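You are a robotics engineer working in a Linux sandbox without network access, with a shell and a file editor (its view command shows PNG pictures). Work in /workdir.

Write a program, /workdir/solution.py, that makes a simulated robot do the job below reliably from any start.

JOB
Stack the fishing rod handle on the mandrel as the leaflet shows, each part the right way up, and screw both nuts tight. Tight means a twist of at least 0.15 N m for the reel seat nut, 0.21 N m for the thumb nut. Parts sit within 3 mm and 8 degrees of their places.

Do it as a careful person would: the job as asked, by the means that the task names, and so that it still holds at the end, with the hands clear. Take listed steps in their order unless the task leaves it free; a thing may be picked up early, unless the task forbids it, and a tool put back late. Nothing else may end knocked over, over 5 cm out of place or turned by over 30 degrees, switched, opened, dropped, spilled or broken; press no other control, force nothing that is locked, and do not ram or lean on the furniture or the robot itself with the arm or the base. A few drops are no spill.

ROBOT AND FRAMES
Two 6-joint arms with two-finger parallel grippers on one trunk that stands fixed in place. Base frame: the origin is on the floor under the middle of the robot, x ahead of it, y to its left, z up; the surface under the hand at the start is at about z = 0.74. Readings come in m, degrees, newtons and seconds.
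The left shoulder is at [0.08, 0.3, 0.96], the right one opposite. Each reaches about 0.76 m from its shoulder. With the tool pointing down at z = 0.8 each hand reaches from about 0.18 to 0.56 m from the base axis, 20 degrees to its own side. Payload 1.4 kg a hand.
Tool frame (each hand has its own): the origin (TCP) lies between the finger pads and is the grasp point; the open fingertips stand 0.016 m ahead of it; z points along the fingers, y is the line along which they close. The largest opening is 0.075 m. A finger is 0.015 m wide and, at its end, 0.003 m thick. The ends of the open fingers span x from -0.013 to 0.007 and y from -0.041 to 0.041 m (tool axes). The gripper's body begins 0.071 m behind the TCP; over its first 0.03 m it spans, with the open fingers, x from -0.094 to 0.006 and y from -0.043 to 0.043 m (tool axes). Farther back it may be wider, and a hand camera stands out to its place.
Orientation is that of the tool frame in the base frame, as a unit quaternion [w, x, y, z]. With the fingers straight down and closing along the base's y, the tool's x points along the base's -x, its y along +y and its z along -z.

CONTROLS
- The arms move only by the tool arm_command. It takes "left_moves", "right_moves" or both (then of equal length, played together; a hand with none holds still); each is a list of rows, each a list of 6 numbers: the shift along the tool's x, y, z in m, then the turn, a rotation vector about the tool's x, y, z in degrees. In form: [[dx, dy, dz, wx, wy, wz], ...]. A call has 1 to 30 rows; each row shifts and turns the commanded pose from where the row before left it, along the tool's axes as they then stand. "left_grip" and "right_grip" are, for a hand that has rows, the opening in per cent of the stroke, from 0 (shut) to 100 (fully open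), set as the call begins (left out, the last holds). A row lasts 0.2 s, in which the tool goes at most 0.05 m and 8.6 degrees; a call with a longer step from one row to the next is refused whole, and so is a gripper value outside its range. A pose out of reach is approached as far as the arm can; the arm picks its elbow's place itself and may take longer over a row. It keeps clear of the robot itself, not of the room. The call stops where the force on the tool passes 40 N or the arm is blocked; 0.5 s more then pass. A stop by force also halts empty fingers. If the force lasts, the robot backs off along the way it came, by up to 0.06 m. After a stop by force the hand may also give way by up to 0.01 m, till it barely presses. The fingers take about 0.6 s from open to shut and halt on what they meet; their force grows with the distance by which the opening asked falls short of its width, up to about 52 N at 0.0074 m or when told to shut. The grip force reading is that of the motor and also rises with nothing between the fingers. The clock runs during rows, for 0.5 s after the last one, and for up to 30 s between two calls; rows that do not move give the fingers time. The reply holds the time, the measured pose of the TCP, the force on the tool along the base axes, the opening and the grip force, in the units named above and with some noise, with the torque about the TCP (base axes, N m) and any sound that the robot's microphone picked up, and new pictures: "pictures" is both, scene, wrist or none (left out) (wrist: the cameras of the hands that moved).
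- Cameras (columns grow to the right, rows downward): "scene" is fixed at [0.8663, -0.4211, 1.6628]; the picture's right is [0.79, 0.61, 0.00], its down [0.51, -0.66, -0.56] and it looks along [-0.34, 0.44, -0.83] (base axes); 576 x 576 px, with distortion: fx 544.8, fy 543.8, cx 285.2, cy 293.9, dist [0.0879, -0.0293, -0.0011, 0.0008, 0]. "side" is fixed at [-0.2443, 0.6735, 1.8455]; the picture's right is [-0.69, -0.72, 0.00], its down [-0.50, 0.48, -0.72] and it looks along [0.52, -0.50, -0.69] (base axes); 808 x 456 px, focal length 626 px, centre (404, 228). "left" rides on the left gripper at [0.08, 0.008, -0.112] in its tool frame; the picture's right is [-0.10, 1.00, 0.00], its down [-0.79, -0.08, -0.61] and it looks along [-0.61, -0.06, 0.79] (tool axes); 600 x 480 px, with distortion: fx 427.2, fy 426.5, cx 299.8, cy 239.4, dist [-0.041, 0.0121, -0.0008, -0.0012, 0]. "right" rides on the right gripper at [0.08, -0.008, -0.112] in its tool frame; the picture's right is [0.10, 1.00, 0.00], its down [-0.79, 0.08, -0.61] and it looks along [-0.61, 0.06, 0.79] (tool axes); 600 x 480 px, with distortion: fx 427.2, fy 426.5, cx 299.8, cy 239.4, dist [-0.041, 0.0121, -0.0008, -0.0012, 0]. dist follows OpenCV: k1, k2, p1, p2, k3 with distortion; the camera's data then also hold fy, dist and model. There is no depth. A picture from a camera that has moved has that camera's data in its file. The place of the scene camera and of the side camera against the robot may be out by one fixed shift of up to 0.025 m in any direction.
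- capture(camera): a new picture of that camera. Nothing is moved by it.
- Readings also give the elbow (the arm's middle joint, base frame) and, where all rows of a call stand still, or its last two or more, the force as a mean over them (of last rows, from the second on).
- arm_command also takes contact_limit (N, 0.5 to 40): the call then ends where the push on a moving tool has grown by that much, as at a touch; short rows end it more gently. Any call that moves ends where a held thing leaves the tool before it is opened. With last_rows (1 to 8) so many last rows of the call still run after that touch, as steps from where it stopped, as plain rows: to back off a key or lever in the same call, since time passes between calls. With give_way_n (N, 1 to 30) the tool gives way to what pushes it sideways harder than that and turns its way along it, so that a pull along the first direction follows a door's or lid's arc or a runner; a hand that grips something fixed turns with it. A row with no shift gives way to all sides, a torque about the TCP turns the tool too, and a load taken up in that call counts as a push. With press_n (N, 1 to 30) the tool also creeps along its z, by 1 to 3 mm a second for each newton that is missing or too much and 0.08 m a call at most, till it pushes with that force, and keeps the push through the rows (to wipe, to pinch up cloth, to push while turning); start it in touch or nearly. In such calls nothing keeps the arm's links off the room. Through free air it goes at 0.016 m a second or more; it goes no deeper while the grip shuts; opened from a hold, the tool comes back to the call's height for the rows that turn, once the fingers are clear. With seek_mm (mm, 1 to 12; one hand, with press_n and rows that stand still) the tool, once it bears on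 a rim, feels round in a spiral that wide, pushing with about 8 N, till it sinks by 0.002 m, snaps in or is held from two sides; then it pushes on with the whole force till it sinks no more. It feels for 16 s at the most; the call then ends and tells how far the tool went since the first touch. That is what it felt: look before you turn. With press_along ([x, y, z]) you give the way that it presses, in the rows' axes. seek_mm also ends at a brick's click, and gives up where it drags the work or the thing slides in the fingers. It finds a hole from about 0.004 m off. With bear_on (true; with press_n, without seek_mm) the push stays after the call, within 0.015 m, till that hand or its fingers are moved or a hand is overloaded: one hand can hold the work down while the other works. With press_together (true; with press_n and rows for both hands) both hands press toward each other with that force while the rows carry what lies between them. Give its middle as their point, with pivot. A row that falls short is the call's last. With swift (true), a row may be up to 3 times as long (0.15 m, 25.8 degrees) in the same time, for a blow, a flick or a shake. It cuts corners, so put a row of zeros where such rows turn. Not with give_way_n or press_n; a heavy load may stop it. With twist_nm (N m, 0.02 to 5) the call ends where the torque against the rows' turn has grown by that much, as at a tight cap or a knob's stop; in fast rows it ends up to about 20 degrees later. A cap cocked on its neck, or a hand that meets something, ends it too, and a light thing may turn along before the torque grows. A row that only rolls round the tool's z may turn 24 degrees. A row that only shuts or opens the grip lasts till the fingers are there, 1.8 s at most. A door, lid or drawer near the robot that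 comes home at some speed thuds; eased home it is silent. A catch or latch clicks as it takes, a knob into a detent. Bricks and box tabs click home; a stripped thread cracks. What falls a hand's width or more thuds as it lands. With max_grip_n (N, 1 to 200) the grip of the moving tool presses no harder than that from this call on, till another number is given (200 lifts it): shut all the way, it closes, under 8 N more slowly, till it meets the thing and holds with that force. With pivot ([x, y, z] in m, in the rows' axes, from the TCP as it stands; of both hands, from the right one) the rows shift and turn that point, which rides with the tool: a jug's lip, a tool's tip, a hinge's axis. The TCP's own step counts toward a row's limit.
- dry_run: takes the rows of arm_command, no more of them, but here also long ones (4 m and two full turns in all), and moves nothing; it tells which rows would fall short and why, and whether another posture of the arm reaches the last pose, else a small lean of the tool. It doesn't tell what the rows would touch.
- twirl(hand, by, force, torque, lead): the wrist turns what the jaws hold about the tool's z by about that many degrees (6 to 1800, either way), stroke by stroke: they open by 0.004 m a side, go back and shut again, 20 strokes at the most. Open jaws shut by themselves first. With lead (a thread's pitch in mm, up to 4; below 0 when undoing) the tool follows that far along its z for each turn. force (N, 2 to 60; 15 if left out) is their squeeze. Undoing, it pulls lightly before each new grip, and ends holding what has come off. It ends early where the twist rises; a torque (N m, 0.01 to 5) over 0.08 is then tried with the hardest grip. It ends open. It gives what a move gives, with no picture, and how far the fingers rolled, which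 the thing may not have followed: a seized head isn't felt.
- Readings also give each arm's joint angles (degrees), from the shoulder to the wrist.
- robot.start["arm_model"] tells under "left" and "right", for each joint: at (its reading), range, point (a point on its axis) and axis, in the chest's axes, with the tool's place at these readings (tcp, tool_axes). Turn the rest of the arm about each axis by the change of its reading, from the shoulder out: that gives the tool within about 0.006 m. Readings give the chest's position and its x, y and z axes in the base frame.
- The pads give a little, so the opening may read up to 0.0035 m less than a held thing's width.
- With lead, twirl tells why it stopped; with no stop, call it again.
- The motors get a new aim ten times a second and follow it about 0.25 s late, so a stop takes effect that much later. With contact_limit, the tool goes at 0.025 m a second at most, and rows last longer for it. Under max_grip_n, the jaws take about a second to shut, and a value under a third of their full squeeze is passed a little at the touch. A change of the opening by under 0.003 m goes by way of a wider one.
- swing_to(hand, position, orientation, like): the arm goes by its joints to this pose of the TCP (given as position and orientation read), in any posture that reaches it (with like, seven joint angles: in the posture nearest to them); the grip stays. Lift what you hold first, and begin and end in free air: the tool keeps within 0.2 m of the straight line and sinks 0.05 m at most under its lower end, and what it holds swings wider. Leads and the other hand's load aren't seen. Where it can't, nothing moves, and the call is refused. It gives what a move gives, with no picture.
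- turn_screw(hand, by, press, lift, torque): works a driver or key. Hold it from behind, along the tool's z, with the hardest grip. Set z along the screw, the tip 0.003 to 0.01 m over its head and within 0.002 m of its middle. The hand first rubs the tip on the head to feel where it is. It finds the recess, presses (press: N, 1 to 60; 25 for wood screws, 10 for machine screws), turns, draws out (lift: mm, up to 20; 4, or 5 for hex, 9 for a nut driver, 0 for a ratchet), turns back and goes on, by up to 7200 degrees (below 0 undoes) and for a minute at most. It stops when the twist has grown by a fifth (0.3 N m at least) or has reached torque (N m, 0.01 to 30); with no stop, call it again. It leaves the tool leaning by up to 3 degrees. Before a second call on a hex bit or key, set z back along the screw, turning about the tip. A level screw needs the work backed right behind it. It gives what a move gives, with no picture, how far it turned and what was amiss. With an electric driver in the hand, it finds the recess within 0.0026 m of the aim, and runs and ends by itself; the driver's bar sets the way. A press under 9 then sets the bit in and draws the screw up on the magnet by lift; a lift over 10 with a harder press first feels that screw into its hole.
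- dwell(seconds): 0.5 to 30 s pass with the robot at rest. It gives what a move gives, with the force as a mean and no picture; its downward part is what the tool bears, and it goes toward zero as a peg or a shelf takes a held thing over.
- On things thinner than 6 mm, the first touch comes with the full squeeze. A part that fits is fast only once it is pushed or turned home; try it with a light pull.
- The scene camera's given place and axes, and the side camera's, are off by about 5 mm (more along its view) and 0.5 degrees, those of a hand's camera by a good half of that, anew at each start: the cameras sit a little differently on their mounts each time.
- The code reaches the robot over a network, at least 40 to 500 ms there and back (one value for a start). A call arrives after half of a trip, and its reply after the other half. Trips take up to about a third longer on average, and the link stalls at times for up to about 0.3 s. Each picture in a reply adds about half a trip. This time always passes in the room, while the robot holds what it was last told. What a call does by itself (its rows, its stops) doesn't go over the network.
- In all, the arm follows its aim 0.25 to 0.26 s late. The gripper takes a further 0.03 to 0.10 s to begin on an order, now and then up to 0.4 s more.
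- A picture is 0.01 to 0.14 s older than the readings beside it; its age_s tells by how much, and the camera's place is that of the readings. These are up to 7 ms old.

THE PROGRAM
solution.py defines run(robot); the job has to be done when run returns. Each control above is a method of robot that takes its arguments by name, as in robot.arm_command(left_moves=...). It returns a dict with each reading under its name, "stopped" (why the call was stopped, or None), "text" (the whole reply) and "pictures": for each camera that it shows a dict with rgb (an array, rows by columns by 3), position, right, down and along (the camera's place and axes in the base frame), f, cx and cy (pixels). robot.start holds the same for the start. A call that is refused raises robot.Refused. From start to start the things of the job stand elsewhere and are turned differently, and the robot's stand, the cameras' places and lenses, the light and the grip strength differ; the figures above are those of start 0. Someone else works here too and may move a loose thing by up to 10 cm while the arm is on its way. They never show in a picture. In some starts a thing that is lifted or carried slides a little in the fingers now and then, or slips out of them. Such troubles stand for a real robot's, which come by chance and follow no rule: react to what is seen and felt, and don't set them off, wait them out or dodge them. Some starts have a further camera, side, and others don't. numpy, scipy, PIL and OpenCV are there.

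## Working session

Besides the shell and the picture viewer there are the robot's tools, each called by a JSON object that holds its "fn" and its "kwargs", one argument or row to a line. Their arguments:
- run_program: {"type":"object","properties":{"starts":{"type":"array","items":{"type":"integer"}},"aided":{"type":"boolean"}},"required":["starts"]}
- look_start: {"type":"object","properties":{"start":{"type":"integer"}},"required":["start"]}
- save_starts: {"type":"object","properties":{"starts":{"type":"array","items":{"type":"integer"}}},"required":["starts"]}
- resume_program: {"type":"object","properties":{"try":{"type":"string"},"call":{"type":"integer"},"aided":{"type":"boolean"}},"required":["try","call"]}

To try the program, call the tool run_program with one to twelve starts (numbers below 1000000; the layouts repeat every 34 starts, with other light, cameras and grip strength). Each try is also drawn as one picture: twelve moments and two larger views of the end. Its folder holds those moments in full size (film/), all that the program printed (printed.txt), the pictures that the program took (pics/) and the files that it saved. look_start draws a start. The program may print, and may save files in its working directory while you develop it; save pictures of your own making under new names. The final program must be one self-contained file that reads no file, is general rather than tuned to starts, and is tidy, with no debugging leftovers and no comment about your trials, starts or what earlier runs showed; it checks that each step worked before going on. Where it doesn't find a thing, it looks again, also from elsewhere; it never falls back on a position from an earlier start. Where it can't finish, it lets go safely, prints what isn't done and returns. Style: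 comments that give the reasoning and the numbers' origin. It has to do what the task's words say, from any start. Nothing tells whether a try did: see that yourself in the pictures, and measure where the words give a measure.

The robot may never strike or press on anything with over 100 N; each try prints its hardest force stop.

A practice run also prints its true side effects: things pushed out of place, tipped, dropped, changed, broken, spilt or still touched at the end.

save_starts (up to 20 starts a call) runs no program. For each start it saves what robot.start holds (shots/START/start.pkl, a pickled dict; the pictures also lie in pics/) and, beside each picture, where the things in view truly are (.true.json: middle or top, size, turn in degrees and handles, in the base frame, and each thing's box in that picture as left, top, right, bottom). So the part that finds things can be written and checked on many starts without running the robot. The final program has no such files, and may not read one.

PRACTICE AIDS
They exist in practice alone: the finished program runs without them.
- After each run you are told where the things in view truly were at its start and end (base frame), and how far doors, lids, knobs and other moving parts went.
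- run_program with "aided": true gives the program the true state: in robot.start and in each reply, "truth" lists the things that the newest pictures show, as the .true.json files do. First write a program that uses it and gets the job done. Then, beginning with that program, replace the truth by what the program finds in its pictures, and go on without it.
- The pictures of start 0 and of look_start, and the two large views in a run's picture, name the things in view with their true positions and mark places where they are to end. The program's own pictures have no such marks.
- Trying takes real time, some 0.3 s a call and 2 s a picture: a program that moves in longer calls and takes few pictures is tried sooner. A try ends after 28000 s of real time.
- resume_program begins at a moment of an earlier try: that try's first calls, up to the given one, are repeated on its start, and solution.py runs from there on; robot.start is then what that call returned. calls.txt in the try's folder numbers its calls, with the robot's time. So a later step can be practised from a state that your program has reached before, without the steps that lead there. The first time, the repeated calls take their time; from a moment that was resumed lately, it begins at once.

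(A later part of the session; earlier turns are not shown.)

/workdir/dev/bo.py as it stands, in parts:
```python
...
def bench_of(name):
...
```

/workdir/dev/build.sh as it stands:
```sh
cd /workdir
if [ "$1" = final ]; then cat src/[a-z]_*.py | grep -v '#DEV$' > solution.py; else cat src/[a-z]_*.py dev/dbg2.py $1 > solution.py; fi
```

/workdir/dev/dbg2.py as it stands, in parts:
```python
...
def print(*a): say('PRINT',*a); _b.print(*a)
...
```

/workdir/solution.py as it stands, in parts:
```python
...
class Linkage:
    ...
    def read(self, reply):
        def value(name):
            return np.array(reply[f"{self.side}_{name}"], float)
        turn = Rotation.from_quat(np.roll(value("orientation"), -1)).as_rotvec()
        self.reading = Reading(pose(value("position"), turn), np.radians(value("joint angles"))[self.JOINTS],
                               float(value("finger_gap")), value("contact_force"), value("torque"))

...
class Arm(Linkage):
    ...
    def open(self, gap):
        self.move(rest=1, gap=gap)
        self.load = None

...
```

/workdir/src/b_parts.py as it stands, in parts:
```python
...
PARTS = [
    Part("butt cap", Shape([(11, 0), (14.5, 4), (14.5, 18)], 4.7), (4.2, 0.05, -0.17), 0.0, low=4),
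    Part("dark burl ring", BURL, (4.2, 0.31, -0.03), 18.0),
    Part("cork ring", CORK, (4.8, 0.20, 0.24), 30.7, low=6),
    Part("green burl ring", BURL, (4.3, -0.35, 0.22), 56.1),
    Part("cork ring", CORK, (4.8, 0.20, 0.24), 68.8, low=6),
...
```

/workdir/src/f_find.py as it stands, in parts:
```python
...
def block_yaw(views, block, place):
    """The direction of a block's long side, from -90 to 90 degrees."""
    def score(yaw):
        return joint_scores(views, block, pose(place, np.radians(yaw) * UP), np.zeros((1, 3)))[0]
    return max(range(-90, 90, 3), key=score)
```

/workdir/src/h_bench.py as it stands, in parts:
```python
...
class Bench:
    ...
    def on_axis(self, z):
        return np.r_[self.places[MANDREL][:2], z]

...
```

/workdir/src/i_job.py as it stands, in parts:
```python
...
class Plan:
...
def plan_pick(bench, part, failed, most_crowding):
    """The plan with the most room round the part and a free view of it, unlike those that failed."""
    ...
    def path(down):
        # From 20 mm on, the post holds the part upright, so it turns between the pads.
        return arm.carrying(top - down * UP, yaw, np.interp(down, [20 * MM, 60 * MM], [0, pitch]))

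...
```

```bash
cd /workdir && cat src/h_bench.py; cat dev/dbg2.py; cat dev/x_drop.py
```

```text
# ---------------------------------------------------------------- the bench

def cheapest(options, penalty):
    """Of (cost, option) pairs, the total and the option with the least cost plus penalty."""
    best = np.inf, None
    for cost, option in sorted(options, key=lambda pair: pair[0]):
        if cost >= best[0]:
            break
        best = min(best, (cost + penalty(option), option), key=lambda pair: pair[0])
    if best[1] is None:
        raise Trouble("there is no free way within reach")
    return best


def drawn_back(frame, back, up=0.0):
    """The tool's pose moved level against the way its fingers point, and up."""
    return moved(frame, back * unit(np.cross(UP, frame[:3, 1])) + up * UP)


COLLIDING = 16  # the crowding of a hand that touches two things, or is some millimetres inside one


class Obstacles:
    """Clouds of points that a hand has to keep clear of."""

    def __init__(self, clouds, floor):
        self.points, self.floor = np.vstack(clouds), floor
        self.firsts = np.cumsum([0] + [len(cloud) for cloud in clouds[:-1]])

    def crowding(self, frame, gap, margin, carrier=None):
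        """0 with the margin kept to all things, 1 for each at half of it, 8 for each that is touched."""
        hand = hand_model(round(gap / MM))
        points = apply(inverse(frame), self.points)
        distance = hand.distance(points)
        if carrier and carrier.load:
            distance = np.minimum(distance, carrier.load.shape.distance(apply(inverse(carrier.grip), points)))
        # With the fingers raised, the camera hangs about as low as their tips.
        over_floor = apply(frame, hand.pieces[-1])[:, 2].min() - self.floor
        rooms = np.r_[np.minimum.reduceat(distance, self.firsts), over_floor]
        return (np.maximum(2 - 2 * rooms / margin, 0) ** 3).sum()


# Poses as x, y, z, yaw, tilt for the left arm. From the lookouts the two cameras cover the
# bench, and each joint turns far enough for its error to show.
LOOKOUTS = [(0.40, 0.32, 0.94, 0, 25), (0.36, 0.30, 0.90, -10, 45), (0.30, 0.30, 0.90, 15, 0),
            (0.33, 0.19, 0.95, 25, 25), (0.30, 0.20, 0.92, -45, 5), (0.36, 0.20, 0.96, -40, 28),
            (0.40, 0.24, 0.95, -85, 20)]
PARKED = (0.32, 0.34, 0.95, 0, 30)
UNWOUND = (0.36, 0.22, 0.92, -15, 25)
SURE = 0.66  # the likeness from which a thing is taken for the part; edges of trays and strips get up to 0.6
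CALM = 3  # still rows after a fast move: the arm trails by 0.26 s, and a picture is up to 0.14 s old


class Bench:
    """Knows what stands where, finds it again, and gets the hands round it."""

    def __init__(self, robot):
        self.robot = robot
        self.left, self.right = self.arms = Arm(robot, "left"), Arm(robot, "right")
        self.left.other, self.right.other = self.right, self.left
        self.places = {}  # the foot of each thing that isn't in a hand
        self.axes = dict.fromkeys(PARTS, UP)  # from foot to top; it differs for a part that has fallen over
        self.last_seen = {}
        self.finds = []  # each part that a search has found, with its middle
        self.laid_out, self.first_overviews = {}, []  # the places and the fixed cameras' views after the survey
        self.blocks = []  # clouds of the tops of the mandrel's base, the strips and the trays

    def on_axis(self, z):
        return np.r_[self.places[MANDREL][:2], z]

    def nearer_arm(self, spot):
        return self.left if spot[1] > 0 else self.right

    def inner_arm_first(self):
        """The hand that is nearer to the mandrel may be in the other's way."""
        return sorted(self.arms, key=lambda arm: np.linalg.norm((arm.true_pose()[:3, 3] - self.on_axis(0))[:2]))

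    def forget(self, part):
        self.last_seen[part] = self.places.pop(part)
        return self.last_seen[part]

    def things(self, but=()):
        return [(ROD if part is MANDREL else part.shape, foot) for part, foot in self.places.items() if part not in but]

    def obstacles(self, but=(), hand=None, floor=TRAY_Z):
        """All that stands out above a floor, save some things, and perhaps a hand."""
        clouds = [top for top in self.blocks if top[0, 2] > floor + 2 * MM]
        clouds += [shape.cloud() + foot for shape, foot in self.things(but)]
        return Obstacles(clouds + ([hand.cloud()] if hand else []), min(floor, TRAY_Z))

    def look(self, arm, *at):
        """A new view, in which all known things but those looked at count as screens."""
        picture = self.robot.capture(camera=arm.side)["pictures"][arm.side]
        return HandView(picture, arm, self.things(at))

    def overviews(self):
        """The fixed cameras' views, always with both arms, and so their shadows, in the same pose."""
        for arm in self.inner_arm_first():
            self.park(arm)
            arm.settle(arm.mirrored(*PARKED), MM)
        cameras = [name for name in ("scene", "side") if name in self.robot.start["pictures"]]
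        return [View(self.robot.capture(camera=name)["pictures"][name], self.arms) for name in cameras]

    def route(self, arm, goal, gap):
        """Stops on a way through free air: straight if that is clear, else drawn back or over things."""
        obstacles = self.obstacles(hand=arm.other)

        def ways_out(frame):
            # At 0.90 m a hand passes over all loose parts, at 1.07 m over the mandrel.
            rises = sorted({max(z - frame[2, 3], 0) for z in (0, 0.90, 1.07)})
            return [drawn_back(frame, back, up) for back in (0, 80 * MM) for up in rises]

        exits, entries = ways_out(arm.true_pose()), ways_out(goal)
        # A wrist that is turned far one way has to pass a middle pose to get far the other way.
        stops, last = exits + entries + [arm.mirrored(*UNWOUND)], len(exits)

        @lru_cache(maxsize=None)
        def leg(start, end):
            return between(stops[start], stops[end], 15 * MM, 6)

        @lru_cache(maxsize=None)
        def leg_penalty(start, end):
            frames = leg(start, end)
            at_first, *crowding = [obstacles.crowding(frame, gap, 30 * MM, arm) for frame in stops[:1] + frames]
            if max(crowding) > at_first + COLLIDING:
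                return np.inf
            return sum(crowding) + 100 * sum(not arm.reaches(at) for at in frames[:-1 if end == last else None][::-5])

        routes = [list(dict.fromkeys([0, first, middle, second, last]))
                  for first, second in product(range(last), range(last, len(stops) - 1)) for middle in (first, -1)]
        cost, best = cheapest([(0.2 * sum(map(len, map(leg, route, route[1:]))), route) for route in routes],
                              lambda route: sum(map(leg_penalty, route, route[1:])))
        say("travel", arm.side, best, round(cost, 1), np.array(list(map(leg_penalty, best, best[1:]))))  #DEV
        return [stops[stop] for stop in best[1:]]

    def travel(self, arm, goal, gap=None):
        stopped = arm.move(*self.route(arm, goal, max(arm.reading.gap, gap or 0)), step=35 * MM, rest=CALM, gap=gap)
        for hand in self.arms:
            hand.check_load()
        if stopped:
            raise Trouble(stopped)
        arm.correct()

    def visit(self, arm, lookout):
        """Takes an empty hand to a lookout if that is in reach and clear; tells whether it got there."""
        if not arm.reaches(lookout) or self.obstacles().crowding(lookout, arm.WIDEST, 25 * MM):
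            return False
        try:
            self.make_room(arm, lookout[:3, 3])
            self.travel(arm, lookout, arm.WIDEST)
        except Trouble:
            return False
        return True

    def park(self, arm):
        self.go_and_wait(arm, arm.mirrored(*PARKED))

    def make_room(self, arm, spot):
        """Parks the other hand if it waits within a hand's length of where this one is to work."""
        if np.linalg.norm((arm.other.true_pose()[:3, 3] - spot)[:2]) < 0.24:
            self.park(arm.other)

    def go_and_wait(self, arm, goal):
        """Takes an empty hand to a pose, unless it is about there."""
        shift, turn = difference(goal, arm.true_pose())
        if np.linalg.norm(shift) > 15 * MM or np.linalg.norm(turn) > np.radians(5):
            self.travel(arm, goal, arm.WIDEST)

    def survey(self):
        """Finds the kit, and calibrates both arms on it."""
        views = []
        at_start = [self.look(arm) for arm in self.arms]
        self.right.move(self.right.mirrored(*PARKED))
        for arm, first in zip(self.arms, at_start):
            own = [first]
            for lookout in LOOKOUTS:
                arm.move(arm.mirrored(*lookout), rest=CALM)
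                own.append(self.look(arm))
            arm.move(arm.mirrored(*PARKED))
            arm.mount = find_mount(own)
            arm.set_errors(np.r_[np.zeros(6), arm.mount, np.zeros(3)])
            views += own
        kit = PARTS + [MANDREL]
        found = [detect(view, kit) for view in views]
        # At first the views disagree by centimetres, too much to tell the two cork rings apart.
        calibrate(self.arms, [seen for own in found for seen in assign(own, kit) if seen.part.shape is not CORK])
        sightings = assign(sum(found, []), kit)
        self.places = calibrate(self.arms, sightings)[0]
        say("missing", [p.name for p in kit if p not in self.places])  #DEV
        if MANDREL not in self.places:
            raise Lost("no mandrel was seen from any lookout")
        self.add_block(views, BASE, self.on_axis(BASE_Z))
        for arm in self.arms:
            sightings += self.circle_mandrel(arm)
        self.places = calibrate(self.arms, sightings)[0]
        keep(self, "survey", sightings)  #DEV
        for part in PARTS:
            if part not in self.places:
                views += self.search(part)
            if self.places[part][2] > STRIP_Z - 3 * MM:
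                self.add_block(views, STRIP, self.places[part])
        self.add_trays(views)
        self.laid_out, self.first_overviews = dict(self.places), self.overviews()
        for view in self.first_overviews:
            register(view, self.things())

    def add_block(self, views, block, place):
        self.blocks.append(apply(pose(place, np.radians(block_yaw(views, block, place)) * UP), block.cloud()))

    def add_trays(self, views):
        """The parts on a tray stand round its middle, less than 0.1 m from each other."""
        raised = np.float32([self.places[part][:2] for part in PARTS if self.places[part][2] > TRAY_Z - 4 * MM])
        groups = fclusterdata(raised, 0.1, "distance")
        for group in set(groups):
            self.add_block(views, TRAY, np.r_[cv2.minAreaRect(raised[groups == group])[0], TRAY_Z])

    def circle_mandrel(self, arm):
        """Sightings of the upright rod's foot and tip, from the postures that the work needs."""
        sightings = []
        for turn, z in ((35, 0.87), (35, 1.04), (0, 1.04), (-35, 1.04), (-35, 0.87)):
            yaw = arm.bearing(self.on_axis(z)) - turn * arm.sign
            if not any(self.visit(arm, tool_pose(self.on_axis(z) - 70 * MM * heading(yaw), yaw, tilt)) for tilt in (52, 62)):
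                continue
            view = self.look(arm, MANDREL)
            if z > TIP_Z:
                seen, above = find_tip(view, self.on_axis(TIP_Z), 12 * MM), TIP_Z - FLANGE_Z
            else:
                flange = locate(view, MANDREL.shape, pose(self.places[MANDREL]), 10 * MM, 10 * MM)
                seen, above = fit([view], ROD, flange.frame, [2 * MM] * 3 + [0.01] * 3), 0.0
            show(view, "mandrel", (TIP.shape if above else MANDREL.shape, seen))  #DEV
            if seen.score > 0.5:
                sightings.append(Sighting(view, MANDREL, seen, above, plumb=True))
        self.park(arm)
        return sightings

    def search(self, part):
        """Finds a part where something has changed, or else by looking all over; returns the views of it."""
        views = self.find_among(part, chain(self.arrivals(part), self.look_all_over(part)))
        if not views:
            raise Lost(f"no {part.name} is in sight")
        return views

    def find_among(self, part, suspects):
        """Inspects the suspects in turn and notes the part's place; returns the views of it, if any."""
        best = 0.0, None, []
        for middle, credit in suspects:
            score, frame, views = self.inspect(part, middle)
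            # A find that has come to nothing before is believed less each time.
            again = sum(other is part and np.linalg.norm(middle - at) < 15 * MM for other, at in self.finds)
            best = max(best, (score + credit - 0.04 * again, frame, views), key=lambda found: found[0])
            if best[0] > SURE:
                break
        merit, frame, views = best
        if merit < SURE - 0.08:
            return []
        self.finds.append((part, apply(frame, part.shape.middle)))
        self.note(part, frame)
        return views

    def arrivals(self, part):
        """Yields the spots that the fixed cameras suspect, each with the credit that this gives it."""
        if not self.first_overviews:
            return
        shifted = [each for each, foot in self.laid_out.items() if self.places.get(each) is not foot]
        gone = [(each.shape, self.laid_out[each]) for each in shifted]
        come = [(each.shape, self.places[each]) for each in shifted if each in self.places]
        answer = sum(arrival_map(before, view.rgb, gone, come, part)
                     for before, view in zip(self.first_overviews, self.overviews()))
        keep(self, "arrivals", ([(p.name, self.laid_out[p], self.places.get(p)) for p in shifted], [(p.name, f) for p, f in self.places.items()]))  #DEV
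        say("arrivals", *[f"{s[:2] * 1e3}{h:.2f}" for s, h in zip(*peaks(answer, BENCH_PLAN, 0.06, 12))][:5])  #DEV
        # A part gives 0.5 to 0.8 in each camera that sees it, the rest of a shadow about 0.3 in all.
        for spot, height in list(zip(*peaks(answer, BENCH_PLAN, 0.2, 12)))[:5]:
            yield spot, np.interp(height, [0.3, 1.0], [0, 0.2])

    def look_all_over(self, part):
        """Yields what the hand cameras suspect, first round where the part or one like it was."""
        seen_at = {**self.last_seen, **self.places}
        hint = seen_at[min(seen_at, key=lambda other: (other.shape is not part.shape, abs(other.stacked - part.stacked)))]
        spots = [np.array([x, y, TRAY_Z]) for x in (0.36, 0.55) for y in (-0.36, -0.18, 0.0, 0.18, 0.36)]
        spots.sort(key=lambda spot: np.linalg.norm(spot - hint))
        yielded = []
        for turn, spot in [*product((0, 40, -40), [hint]), *product((-30, 30), spots)]:
            arm = self.nearer_arm(spot)
            yaw = arm.bearing(spot) - turn * arm.sign
            # From here the spot shows in the half of the picture that the fingers leave free.
            if not self.visit(arm, tool_pose(np.r_[spot[:2], 0.88] - 90 * MM * heading(yaw), yaw, 18)):
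                continue
            view = self.look(arm)
            for middle in self.suspects(view, part, [*rims(view), hint + part.shape.middle]):
                if all(np.linalg.norm(middle - other) > 12 * MM for other in yielded):
                    yielded.append(middle)
                    yield middle, 0.0

    def suspects(self, view, part, spots):
        """The middles of unknown things at the spots that are rather like the part, the likelier first."""
        found = []
        around = lattice((heading(0), 9 * MM, 3 * MM), (heading(90), 9 * MM, 3 * MM))
        for spot in spots:
            if (view.shows(spot[None])[0] and self.is_new(view, spot)
                    and np.percentile(part.faults(view.colours(spot + around)), 20) < 1.5):
                seen = any_way_up(view, part, spot)[0]
                found.append((likeness(part, [view], [seen]), apply(seen.frame, part.shape.middle)))
                say("search", part.name, round(found[-1][0], 2), found[-1][1] * 1e3)  #DEV
        found.sort(key=lambda pair: -pair[0])
        return [middle for score, middle in found[:3] if score > SURE - 0.1 and self.is_new(view, middle)]

    def is_new(self, view, point):
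        """Whether the line of sight through a point passes by all things that are known."""
        return all(np.linalg.norm(along_ray(view, point, middle[2]) - middle) > 17 * MM
                   for middle in (foot + part.shape.middle for part, foot in self.places.items()))

    def inspect(self, part, middle):
        """Looks at a suspect from up to three sides; returns its likeness to the part, its frame and the views."""
        views, arm = [], self.nearer_arm(middle)
        for turns, tilts in ((40, 25, 60), (30, 45, 15)), ((0, -12, 12), (8, 25, 45)), ((-40, -25, -60), (30, 45, 15)):
            # With the fingers pointing at it from this far, it shows in the free half of the picture.
            lookouts = (tool_pose(middle, arm.bearing(middle) + turn, tilt) @ pose(-off * UP)
                        for turn, tilt, off in product(turns, tilts, (0.1, 0.15)))
            if any(self.visit(arm, lookout) for lookout in lookouts):
                views.append(self.look(arm))
        if len(views) < 2:
            return 0.0, None, []
        score, frame = examine(views, part, middle)
        for own in views: show(own, f"exam {score:.2f}", (part.shape, locate(own, part.shape, frame, 2 * MM, 2 * MM)))  #DEV
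        keep(self, "inspect", (len(views), middle, [(p.name, f) for p, f in self.places.items()]))  #DEV
        say("inspect", len(views), round(score, 2), apply(frame, part.shape.middle) * 1e3, frame[:3, 2] * 10, round(part.shape.lowest(frame) * 1e3, 1), true_now(part.name))  #DEV
        # The burl rings differ in colour alone.
        twins = [other for other in PARTS if other.shape is part.shape]
        by_colour = min(twins, key=lambda other: sum(colour_fault(view, other, frame) for view in views))
        return score * (by_colour.name == part.name), frame, views

    def note(self, part, frame):
        """Takes a frame as the part's place and axis."""
        shape, foot = part.shape, frame[:3, 3]
        # Of a plain ring, the top is the end that is up, or else the one away from the arm.
        if shape.reversible and frame[:3, 2] @ (2 * UP + heading(self.nearer_arm(foot).bearing(foot))) < 0:
            frame = shape.turned_over(frame)
        # The heights of what it can rest on are known better than the cameras tell its own.
        gaps = np.array([TABLE_Z, TRAY_Z, BASE_Z, part.level]) - shape.lowest(frame)
        self.places[part] = frame[:3, 3] + np.clip(min(gaps, key=abs), -4 * MM, 4 * MM) * UP
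        self.axes[part] = UP if frame[2, 2] > 0.99 else frame[:3, 2]


import pickle as _pickle, time as _time, builtins as _b, os as _os
np.set_printoptions(precision=1,suppress=True,linewidth=200)
_f=open('out.txt','w'); _S=[None]; _k=open('keep.pkl','wb'); _c=open('crops.pkl','wb'); _part=['']
def say(*a):
    if a[0]=='==': _part[0]=a[1]
    _b.print(*a,file=_f,flush=True)
def print(*a): say('PRINT',*a); _b.print(*a)
def keep(bench,tag,data):
    if tag=='survey': data=([a.errors for a in bench.arms],[(p.name,f) for p,f in bench.places.items()],[(s.part.name,s.view.arm.side,s.above,s.frame()[:3,3]-bench.places[s.part],sight_axes(s.view,bench.places[s.part]+s.above*UP)) for s in data])
    _pickle.dump((tag,_S[0].n,_part[0],data),_k); _k.flush()
def true_now(name): return [(t['centre'],t['yaw'],t['tilt']) for t in _S[0].truth if t['name']==name]
def show(view,text,*items,size=160):
    U=[view.pixels(seen_outline(view,sh,f.frame,1.5*MM)[0]) for sh,f in items]
    sh,f=items[0]; h=min(sh.height,.03); q=apply(inverse(view.camera()),apply(f.frame,[0,0,h/2-.004*(len(items)-1)])); c=view.pixels(q); half=view.focal[0]*.026/max(q[2],.05)
    k=size/2/half; A=np.array([[-k,0,size/2+k*c[0]],[0,-k,size/2+k*c[1]]])
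    im=np.clip(cv2.warpAffine(view.rgb,A,(size,size),flags=cv2.INTER_CUBIC)*1.25,0,255).astype(np.uint8)
    for u,col in zip(U,[(255,0,255),(0,255,255)]):
        for p in u@A[:,:2].T+A[:,2]:
            if abs(p).max()<5000: cv2.circle(im,(int(p[0]*16),int(p[1]*16)),6,col,-1,cv2.LINE_AA,4)
    cv2.putText(im,f'{_S[0].n} {text} '+' '.join(f'{f.score*100:.0f}' for _,f in items),(2,11),0,0.38,(0,0,0),2,cv2.LINE_AA)
    cv2.putText(im,f'{_S[0].n} {text} '+' '.join(f'{f.score*100:.0f}' for _,f in items),(2,11),0,0.38,(255,255,0),1,cv2.LINE_AA)
    _pickle.dump((_S[0].n,text,_part[0],im),_c); _c.flush()
class _Spy:
    def __init__(s,r): s.r=r; s.start=r.start; s.Refused=r.Refused; s.n=0; s.t0=_time.time(); s.f=open('log.pkl','wb'); s.truth=[]; s.note('start',{},r.start)
    def note(s,name,kw,rep):
        if rep.get('pictures'): s.truth=rep.get('truth',[])
        if _os.environ.get('NOLOG'): return
        q=dict(rep); q['pictures']={c:{**p,'rgb':cv2.imencode('.png',np.asarray(p['rgb']))[1]} for c,p in rep.get('pictures',{}).items()}
        _pickle.dump((name,kw,q),s.f); s.f.flush()
    def __getattr__(s,name):
        def call(**kw):
            rep=getattr(s.r,name)(**kw); s.n+=1; s.note(name,kw,rep)
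            o=f'  #{s.n} {name[:3]} t{rep.get("time_s",0):.0f}/{_time.time()-s.t0:.0f}'
            for k in('left','right'):
                if k+'_moves' in kw and k+'_position' in rep: o+=f" {k[0].upper()}{len(kw[k+'_moves'])} {np.array(rep[k+'_position'])*1e3} F{np.array(rep[k+'_contact_force'])} Tz{rep[k+'_torque'][2]} g{rep[k+'_finger_gap']*1e3:.1f}/{rep[k+'_finger_force']:.0f}"
            extra=[l for l in rep['text'].split('\n') if not l.startswith(('time_s','left_','right_','chest','left joints','right joints','pictures','truth','taken','stops so far'))]
            say(o,*rep.get('pictures',{}),*extra)
            return rep
        return call
def spy(r): _S[0]=_Spy(r); return _S[0]

def named(n): return [p for p in PARTS if n in p.name][0]
def target(bench,arm,rng):
    k=rng.rand()
    if k<.5:
        P=np.array([f[:2] for p,f in bench.laid_out.items() if p.level>TABLE_Z and p is not MANDREL and (f[1]-bench.places[MANDREL][1])*arm.sign>0]); h=ConvexHull(P); e=rng.randint(len(h.simplices)); a,b=P[h.simplices[e]]
        return a+(b-a)*rng.rand()+h.equations[e,:2]*rng.uniform(.028,.042)
    if k<.8:
        P=bench.blocks[0][:,:2]; h=ConvexHull(P); e=rng.randint(len(h.simplices)); a,b=P[h.simplices[e]]
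        return a+(b-a)*rng.rand()+h.equations[e,:2]*rng.uniform(-.005,.012)
    P=bench.blocks[rng.randint(1,len(bench.blocks))][:,:2]; return P[rng.choice([0,-1])]+rng.randn(2)*.005
def toss(bench,part,rng):
    tried=[]
    for _ in range(3):
        try:
            if part not in bench.places: bench.search(part)
            tried.append(plan_pick(bench,part,tried,8)); arm=tried[-1].arm; pick(bench,part,tried[-1])
            for _ in range(200):
                s=np.r_[target(bench,arm,rng),rng.uniform(.86,.98)]
                T=arm.carrying(s,arm.bearing(s),-rng.choice([0,10,25,50]))
                if s[0]<.58 and arm.reaches(T) and bench.obstacles().crowding(T,part.opening,20*MM,arm)==0: break
            else: say('R no spot'); set_down(bench,arm,arm.origin); return
            bench.make_room(arm,s); bench.travel(arm,T); arm.open(part.opening)
            return arm
        except Trouble as t:
            say('R',t)
            if 'left the' in str(t): return
            for arm in bench.arms:
                if arm.load: set_down(bench,arm,arm.origin)
ZZ=[FLANGE_Z]
def stack(bench,arm):
    part=arm.load; top=bench.on_axis(TIP_Z); yaw=arm.bearing(top)
    bench.travel(arm,arm.carrying(top+20*MM*UP,yaw)); bench.go_and_wait(arm.other,watch_pose(bench,arm,yaw))
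    slip_over(bench,arm,TIP,top,yaw,TIP_Z-(11 if part.thread else 15)*MM); let_go(arm,part); bench.places[part]=bench.on_axis(ZZ[0]); ZZ[0]+=part.shape.height
def run(robot):
    robot=spy(robot); bench=Bench(robot); bench.survey(); rng=np.random.RandomState(SEED+int(abs(robot.start['left_position'][0])*1e4+robot.start['right_position'][2]*1e4))
    names=['butt','dark','cork','green','trim','insert','hood','cushion','seat nut','foregrip','check','washer','thumb']
    for n in [names[i] for i in sorted(rng.choice(13,8,replace=False))]:
        part=named(n); say('==',part.name)
        try: toss(bench,part,rng); fit_part(bench,part)
        except Trouble as t: print(t)
SEED=1
```

```bash
cd /workdir && cat dev/bo.py dev/rp.py dev/ev.py dev/ed.py; ls runs | tail -20; df -h . | tail -1
```

```text
import sys; sys.path.insert(0,'/workdir/dev')
from ins import *
import rp,time
rp.say=lambda *a: print('   ',*a) if a[0].startswith('plan') else None
def bench_of(name):
    r=Run(name); b=r.b; left=list(PARTS)
    for n,f in r.P:
        if n!='mandrel': p=[q for q in left if q.name==n][0]; left.remove(p); b.places[p]=f
    for p in left: b.places[p]=np.array([t['centre'] for l in r.L[:70] for t in l[2].get('truth',[]) if t['name']==p.name][0])-p.shape.middle
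    views=[r.view(i) for i in [i for i,l in enumerate(r.L) if l[0]=='capture'][:16]]
    b.add_block(views,BASE,b.on_axis(BASE_Z))
    for p in PARTS:
        if p.level==STRIP_Z: b.add_block(views,STRIP,b.places[p])
    t=time.time(); b.add_trays(views); print(name,'trays %.0fs'%(time.time()-t),[(np.round(cv2.minAreaRect(np.float32(c[:,:2]))[0],3).tolist(),round(cv2.minAreaRect(np.float32(c[:,:2]))[2])) for c in b.blocks[3:]])
    return b
if __name__=='__main__':
  for name,cases in(('035_27',[('green burl ring',(.46,.044,.76),UP),('cushion ring',(.328,-.224,.74),UP)]),('035_23',[('winding check',(.413,-.313,.74),UP)]),('035_30',[('sliding hood',(.442,.042,.752),heading(130))])):
    b=bench_of(name)
    for n,f,ax in cases:
        p=PN[n]; f=np.array(f); b.forget(p); arm=b.nearer_arm(f); O=b.obstacles()
        print(n,[next(((turn,tilt,off) for turn,tilt,off in product(turns,tilts,(.1,.15)) for L in [tool_pose(f,arm.bearing(f)+turn,tilt)@pose(-off*UP)] if arm.reaches(L) and not O.crowding(L,arm.WIDEST,25*MM)),None) for turns,tilts in(((40,25,60),(30,45,15)),((0,-12,12),(8,25,45)),((-40,-25,-60),(30,45,15)))])
        b.places[p]=f; b.axes[p]=ax; tried=[]
        b.make_room=b.travel=lambda *a: None
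        for a in b.arms: a.settle=a.move=lambda *g,**k: None
        try: plan_pick(b,p,tried,8)
        except Trouble: rake(b,p)
"""views of a logged run"""
import sys,re; sys.path.insert(0,'/workdir/dev')
from u import *
from cr import load
for _f in sorted(glob.glob('/workdir/src/[a-z]_*.py')): exec(compile(open(_f).read(),_f,'exec'))
def say(*a): pass
def show(*a,**k): pass
def keep(*a): pass
exec(open('/workdir/dev/core.py').read().split('def load6')[0].split('\n',3)[3])
class Run:
    def __init__(s,name):
        s.d='/workdir/runs/'+name.replace('_','_start'); s.L=load(s.d+'/log.pkl'); s.K=load(s.d+'/keep.pkl'); s.start=s.L[0][2]
        s.b=Bench(s); E,P,_=[k[3] for k in s.K if k[0]=='survey'][0]
        for a,e in zip(s.b.arms,E): a.set_errors(e)
        s.b.places={MANDREL:dict(P)['mandrel']}; s.P=P
        s.events=[]; n=0; part=''
        for l in open(s.d+'/out.txt'):
            if l.startswith('  #'): n=int(l.split()[0][1:])
            elif l.startswith('=='): part=l[3:].strip()
            else: s.events.append((l.split()[0],n,part,l.strip()))
    def view(s,n,screens=()):
        m=n
        while 'left_position' not in s.L[m][2]: m-=1
        for a in s.b.arms: a.read(s.L[m][2])
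        c,p=list(s.L[n][2]['pictures'].items())[0]; p=dict(p); p['rgb']=cv2.imdecode(p['rgb'],1); a=s.b.arms[c=='right']
        return HandView(p,a,screens) if c in('left','right') else View(p,s.b.arms,screens)
import sys,re,glob,os
W=int(os.environ.get('W',420))
for a in sys.argv[1:]:
  for p in sorted(glob.glob('/workdir/runs/'+a.replace('_','_start')+'/out.txt')):
    print('#',p.split('/')[-2]); line=''; cur=''; n=0
    for l in open(p):
        w=l.split()
        if l.startswith('  #'): n=int(w[0][1:])
        elif l.startswith('=='):
            if l!=cur:
                if ' I' in line or '!' in line: print(line[:W])
                line=l[3:].strip()[-9:]+f'@{n}'; cur=l
        elif l.startswith('plan rake'): line+=f' RAKE{n}'
        elif l.startswith('plan'): line+=f' {w[1][0]}{w[3]}/{w[4]}'+(f'<{w[5]}>' if int(w[5]) else '')+(f'p{float(w[6]):.0f}' if float(w[6])>2 else '')
        elif l.startswith('inspect'):
            v=[float(x) for x in re.findall(r'-?\d+\.?\d*',l)]; s=f' I{n}:{v[1]:.2f}'.replace(':0.',':.')
            T=[v[k:k+5] for k in range(9,len(v),5)]; T.sort(key=lambda t:abs(t[0]*1e3-v[2])+abs(t[1]*1e3-v[3]))
            if T and abs(T[0][0]*1e3-v[2])+abs(T[0][1]*1e3-v[3])>20: s+='x'
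            else:
                import math; s+=f'({v[2]:.0f},{v[3]:.0f},{math.degrees(math.acos(max(-1,min(1,v[7]/10)))):.0f}'+(f'/{T[0][4]:.0f}' if T else '')+')'
            line+=s
        elif l.startswith(('PRINT','R ')) and 'All parts' not in l: line+=f' !{n}'+l[2:].split(':')[-1].strip().replace('the ','').replace('it ','').replace('fingers','f.')[:16]
    if ' I' in line or '!' in line: print(line[:W])
import re
def sub(path,a,b):
    s=open(path).read(); assert s.count(a)==1,(path,s.count(a),a); open(path,'w').write(s.replace(a,b))
def block(path,a,z,b):
    s=open(path).read(); i=s.index(a); j=s.index(z,i) if z else len(s); open(path,'w').write(s[:i]+b+s[j:])
033_start26
033_start27
033_start28
033_start29
033_start30
033_start31
033_start32
033_start33
033_start34
033_start35
033_start36
033_start37
034_start26
034_start27
034_start29
034_start31
035_start23
035_start27
035_start29
035_start30
/dev/vda        252G  9.7G   72G  12% /
```

```bash
cd /workdir && cat > dev/fp.py <<'E'
import sys; sys.path.insert(0,'/workdir/dev')
from bo import *
out=[]
rp.say=lambda *a: out.append(a) if a[0].startswith('plan') else None
for name in sys.argv[1:]:
    b=bench_of(name); s=''
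    for p in PARTS:
        try:
            pl=plan_pick(b,p,[],6.5); s+=f' {p.name[-5:]}:{pl.tilt}/{out[-1][-1]:.1f}'
        except Trouble: s+=f' {p.name}:FAIL'
        b.places[p]=b.on_axis(p.home_z)
    print(s,flush=True)
E
export OMP_NUM_THREADS=1; (timeout 550 python3 dev/fp.py 033_26 033_27 033_28 033_29 033_30 033_31 > /tmp/f1.txt 2>&1 &) ; timeout 550 python3 dev/fp.py 033_32 033_33 033_34 033_35 033_36 033_37 > /tmp/f2.txt 2>&1; sleep 5; cat /tmp/f1.txt /tmp/f2.txt
```

```text
033_26 trays 4s [([0.482, -0.22], 3), ([0.5, 0.3], 84)]
 t cap:52/0.0  ring:52/0.0  ring:52/0.0  ring:52/0.0  ring:52/0.0  ring:40/1.4  ring:52/0.0  seat:52/0.0 nsert:52/0.1  hood:52/0.0  ring:52/1.3 t nut:52/0.1 egrip:52/0.0 check:52/0.0 asher:52/1.6 b nut:52/0.0
Traceback (most recent call last):
  File "/workdir/dev/fp.py", line 6, in <module>
    b=bench_of(name); s=''
  File "/workdir/dev/bo.py", line 9, in bench_of
    for p in left: b.places[p]=np.array([t['centre'] for l in r.L[:70] for t in l[2].get('truth',[]) if t['name']==p.name][0])-p.shape.middle
                                        ~~~~~~~~~~~~~~~~~~~~~~~~~~~~~~~~~~~~~~~~~~~~~~~~~~~~~~~~~~~~~~~~~~~~~~~~~~~~~~~~~~^^^
IndexError: list index out of range
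033_32 trays 4s [([0.51, -0.215], 69), ([0.457, 0.316], 66)]
 t cap:52/0.0  ring:52/0.0  ring:52/0.0  ring:52/0.0  ring:52/0.0  ring:52/1.5  ring:52/0.0  seat:52/0.0 nsert:52/0.1  hood:52/0.0  ring:52/1.1 t nut:52/0.0 egrip:52/0.0 check:52/0.0 asher:52/1.3 b nut:52/0.0
033_33 trays 4s [([0.491, -0.192], 15), ([0.406, 0.319], 57)]
 t cap:52/0.0  ring:52/0.1  ring:52/0.0  ring:52/0.0  ring:52/0.0  ring:52/1.2  ring:52/0.0  seat:52/0.0 nsert:52/0.4  hood:52/0.0  ring:52/1.1 t nut:52/0.1 egrip:52/0.0 check:52/0.0 asher:52/1.5 b nut:49/0.1
033_34 trays 4s [([0.475, -0.2], 3), ([0.576, 0.317], 78)]
 t cap:52/0.0  ring:52/0.0  ring:52/0.0  ring:52/0.0  ring:52/0.0  ring:40/1.6  ring:52/0.0  seat:52/0.0 nsert:52/0.0  hood:52/0.0  ring:52/1.4 t nut:52/0.0 egrip:52/0.0 check:52/0.0 asher:52/1.6 b nut:52/0.0
Traceback (most recent call last):
  File "/workdir/dev/fp.py", line 6, in <module>
    b=bench_of(name); s=''
  File "/workdir/dev/bo.py", line 9, in bench_of
    for p in left: b.places[p]=np.array([t['centre'] for l in r.L[:70] for t in l[2].get('truth',[]) if t['name']==p.name][0])-p.shape.middle
                                        ~~~~~~~~~~~~~~~~~~~~~~~~~~~~~~~~~~~~~~~~~~~~~~~~~~~~~~~~~~~~~~~~~~~~~~~~~~~~~~~~~~^^^
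IndexError: list index out of range
```

```bash
cd /workdir && sed -i 's/return max(range(-90, 90, 3), key=score)/return max(range(-90, 90, 2), key=score)/' src/f_find.py && sh dev/build.sh && python3 -c "import ast;ast.parse(open('solution.py').read())"
```

```text
(no output)
```

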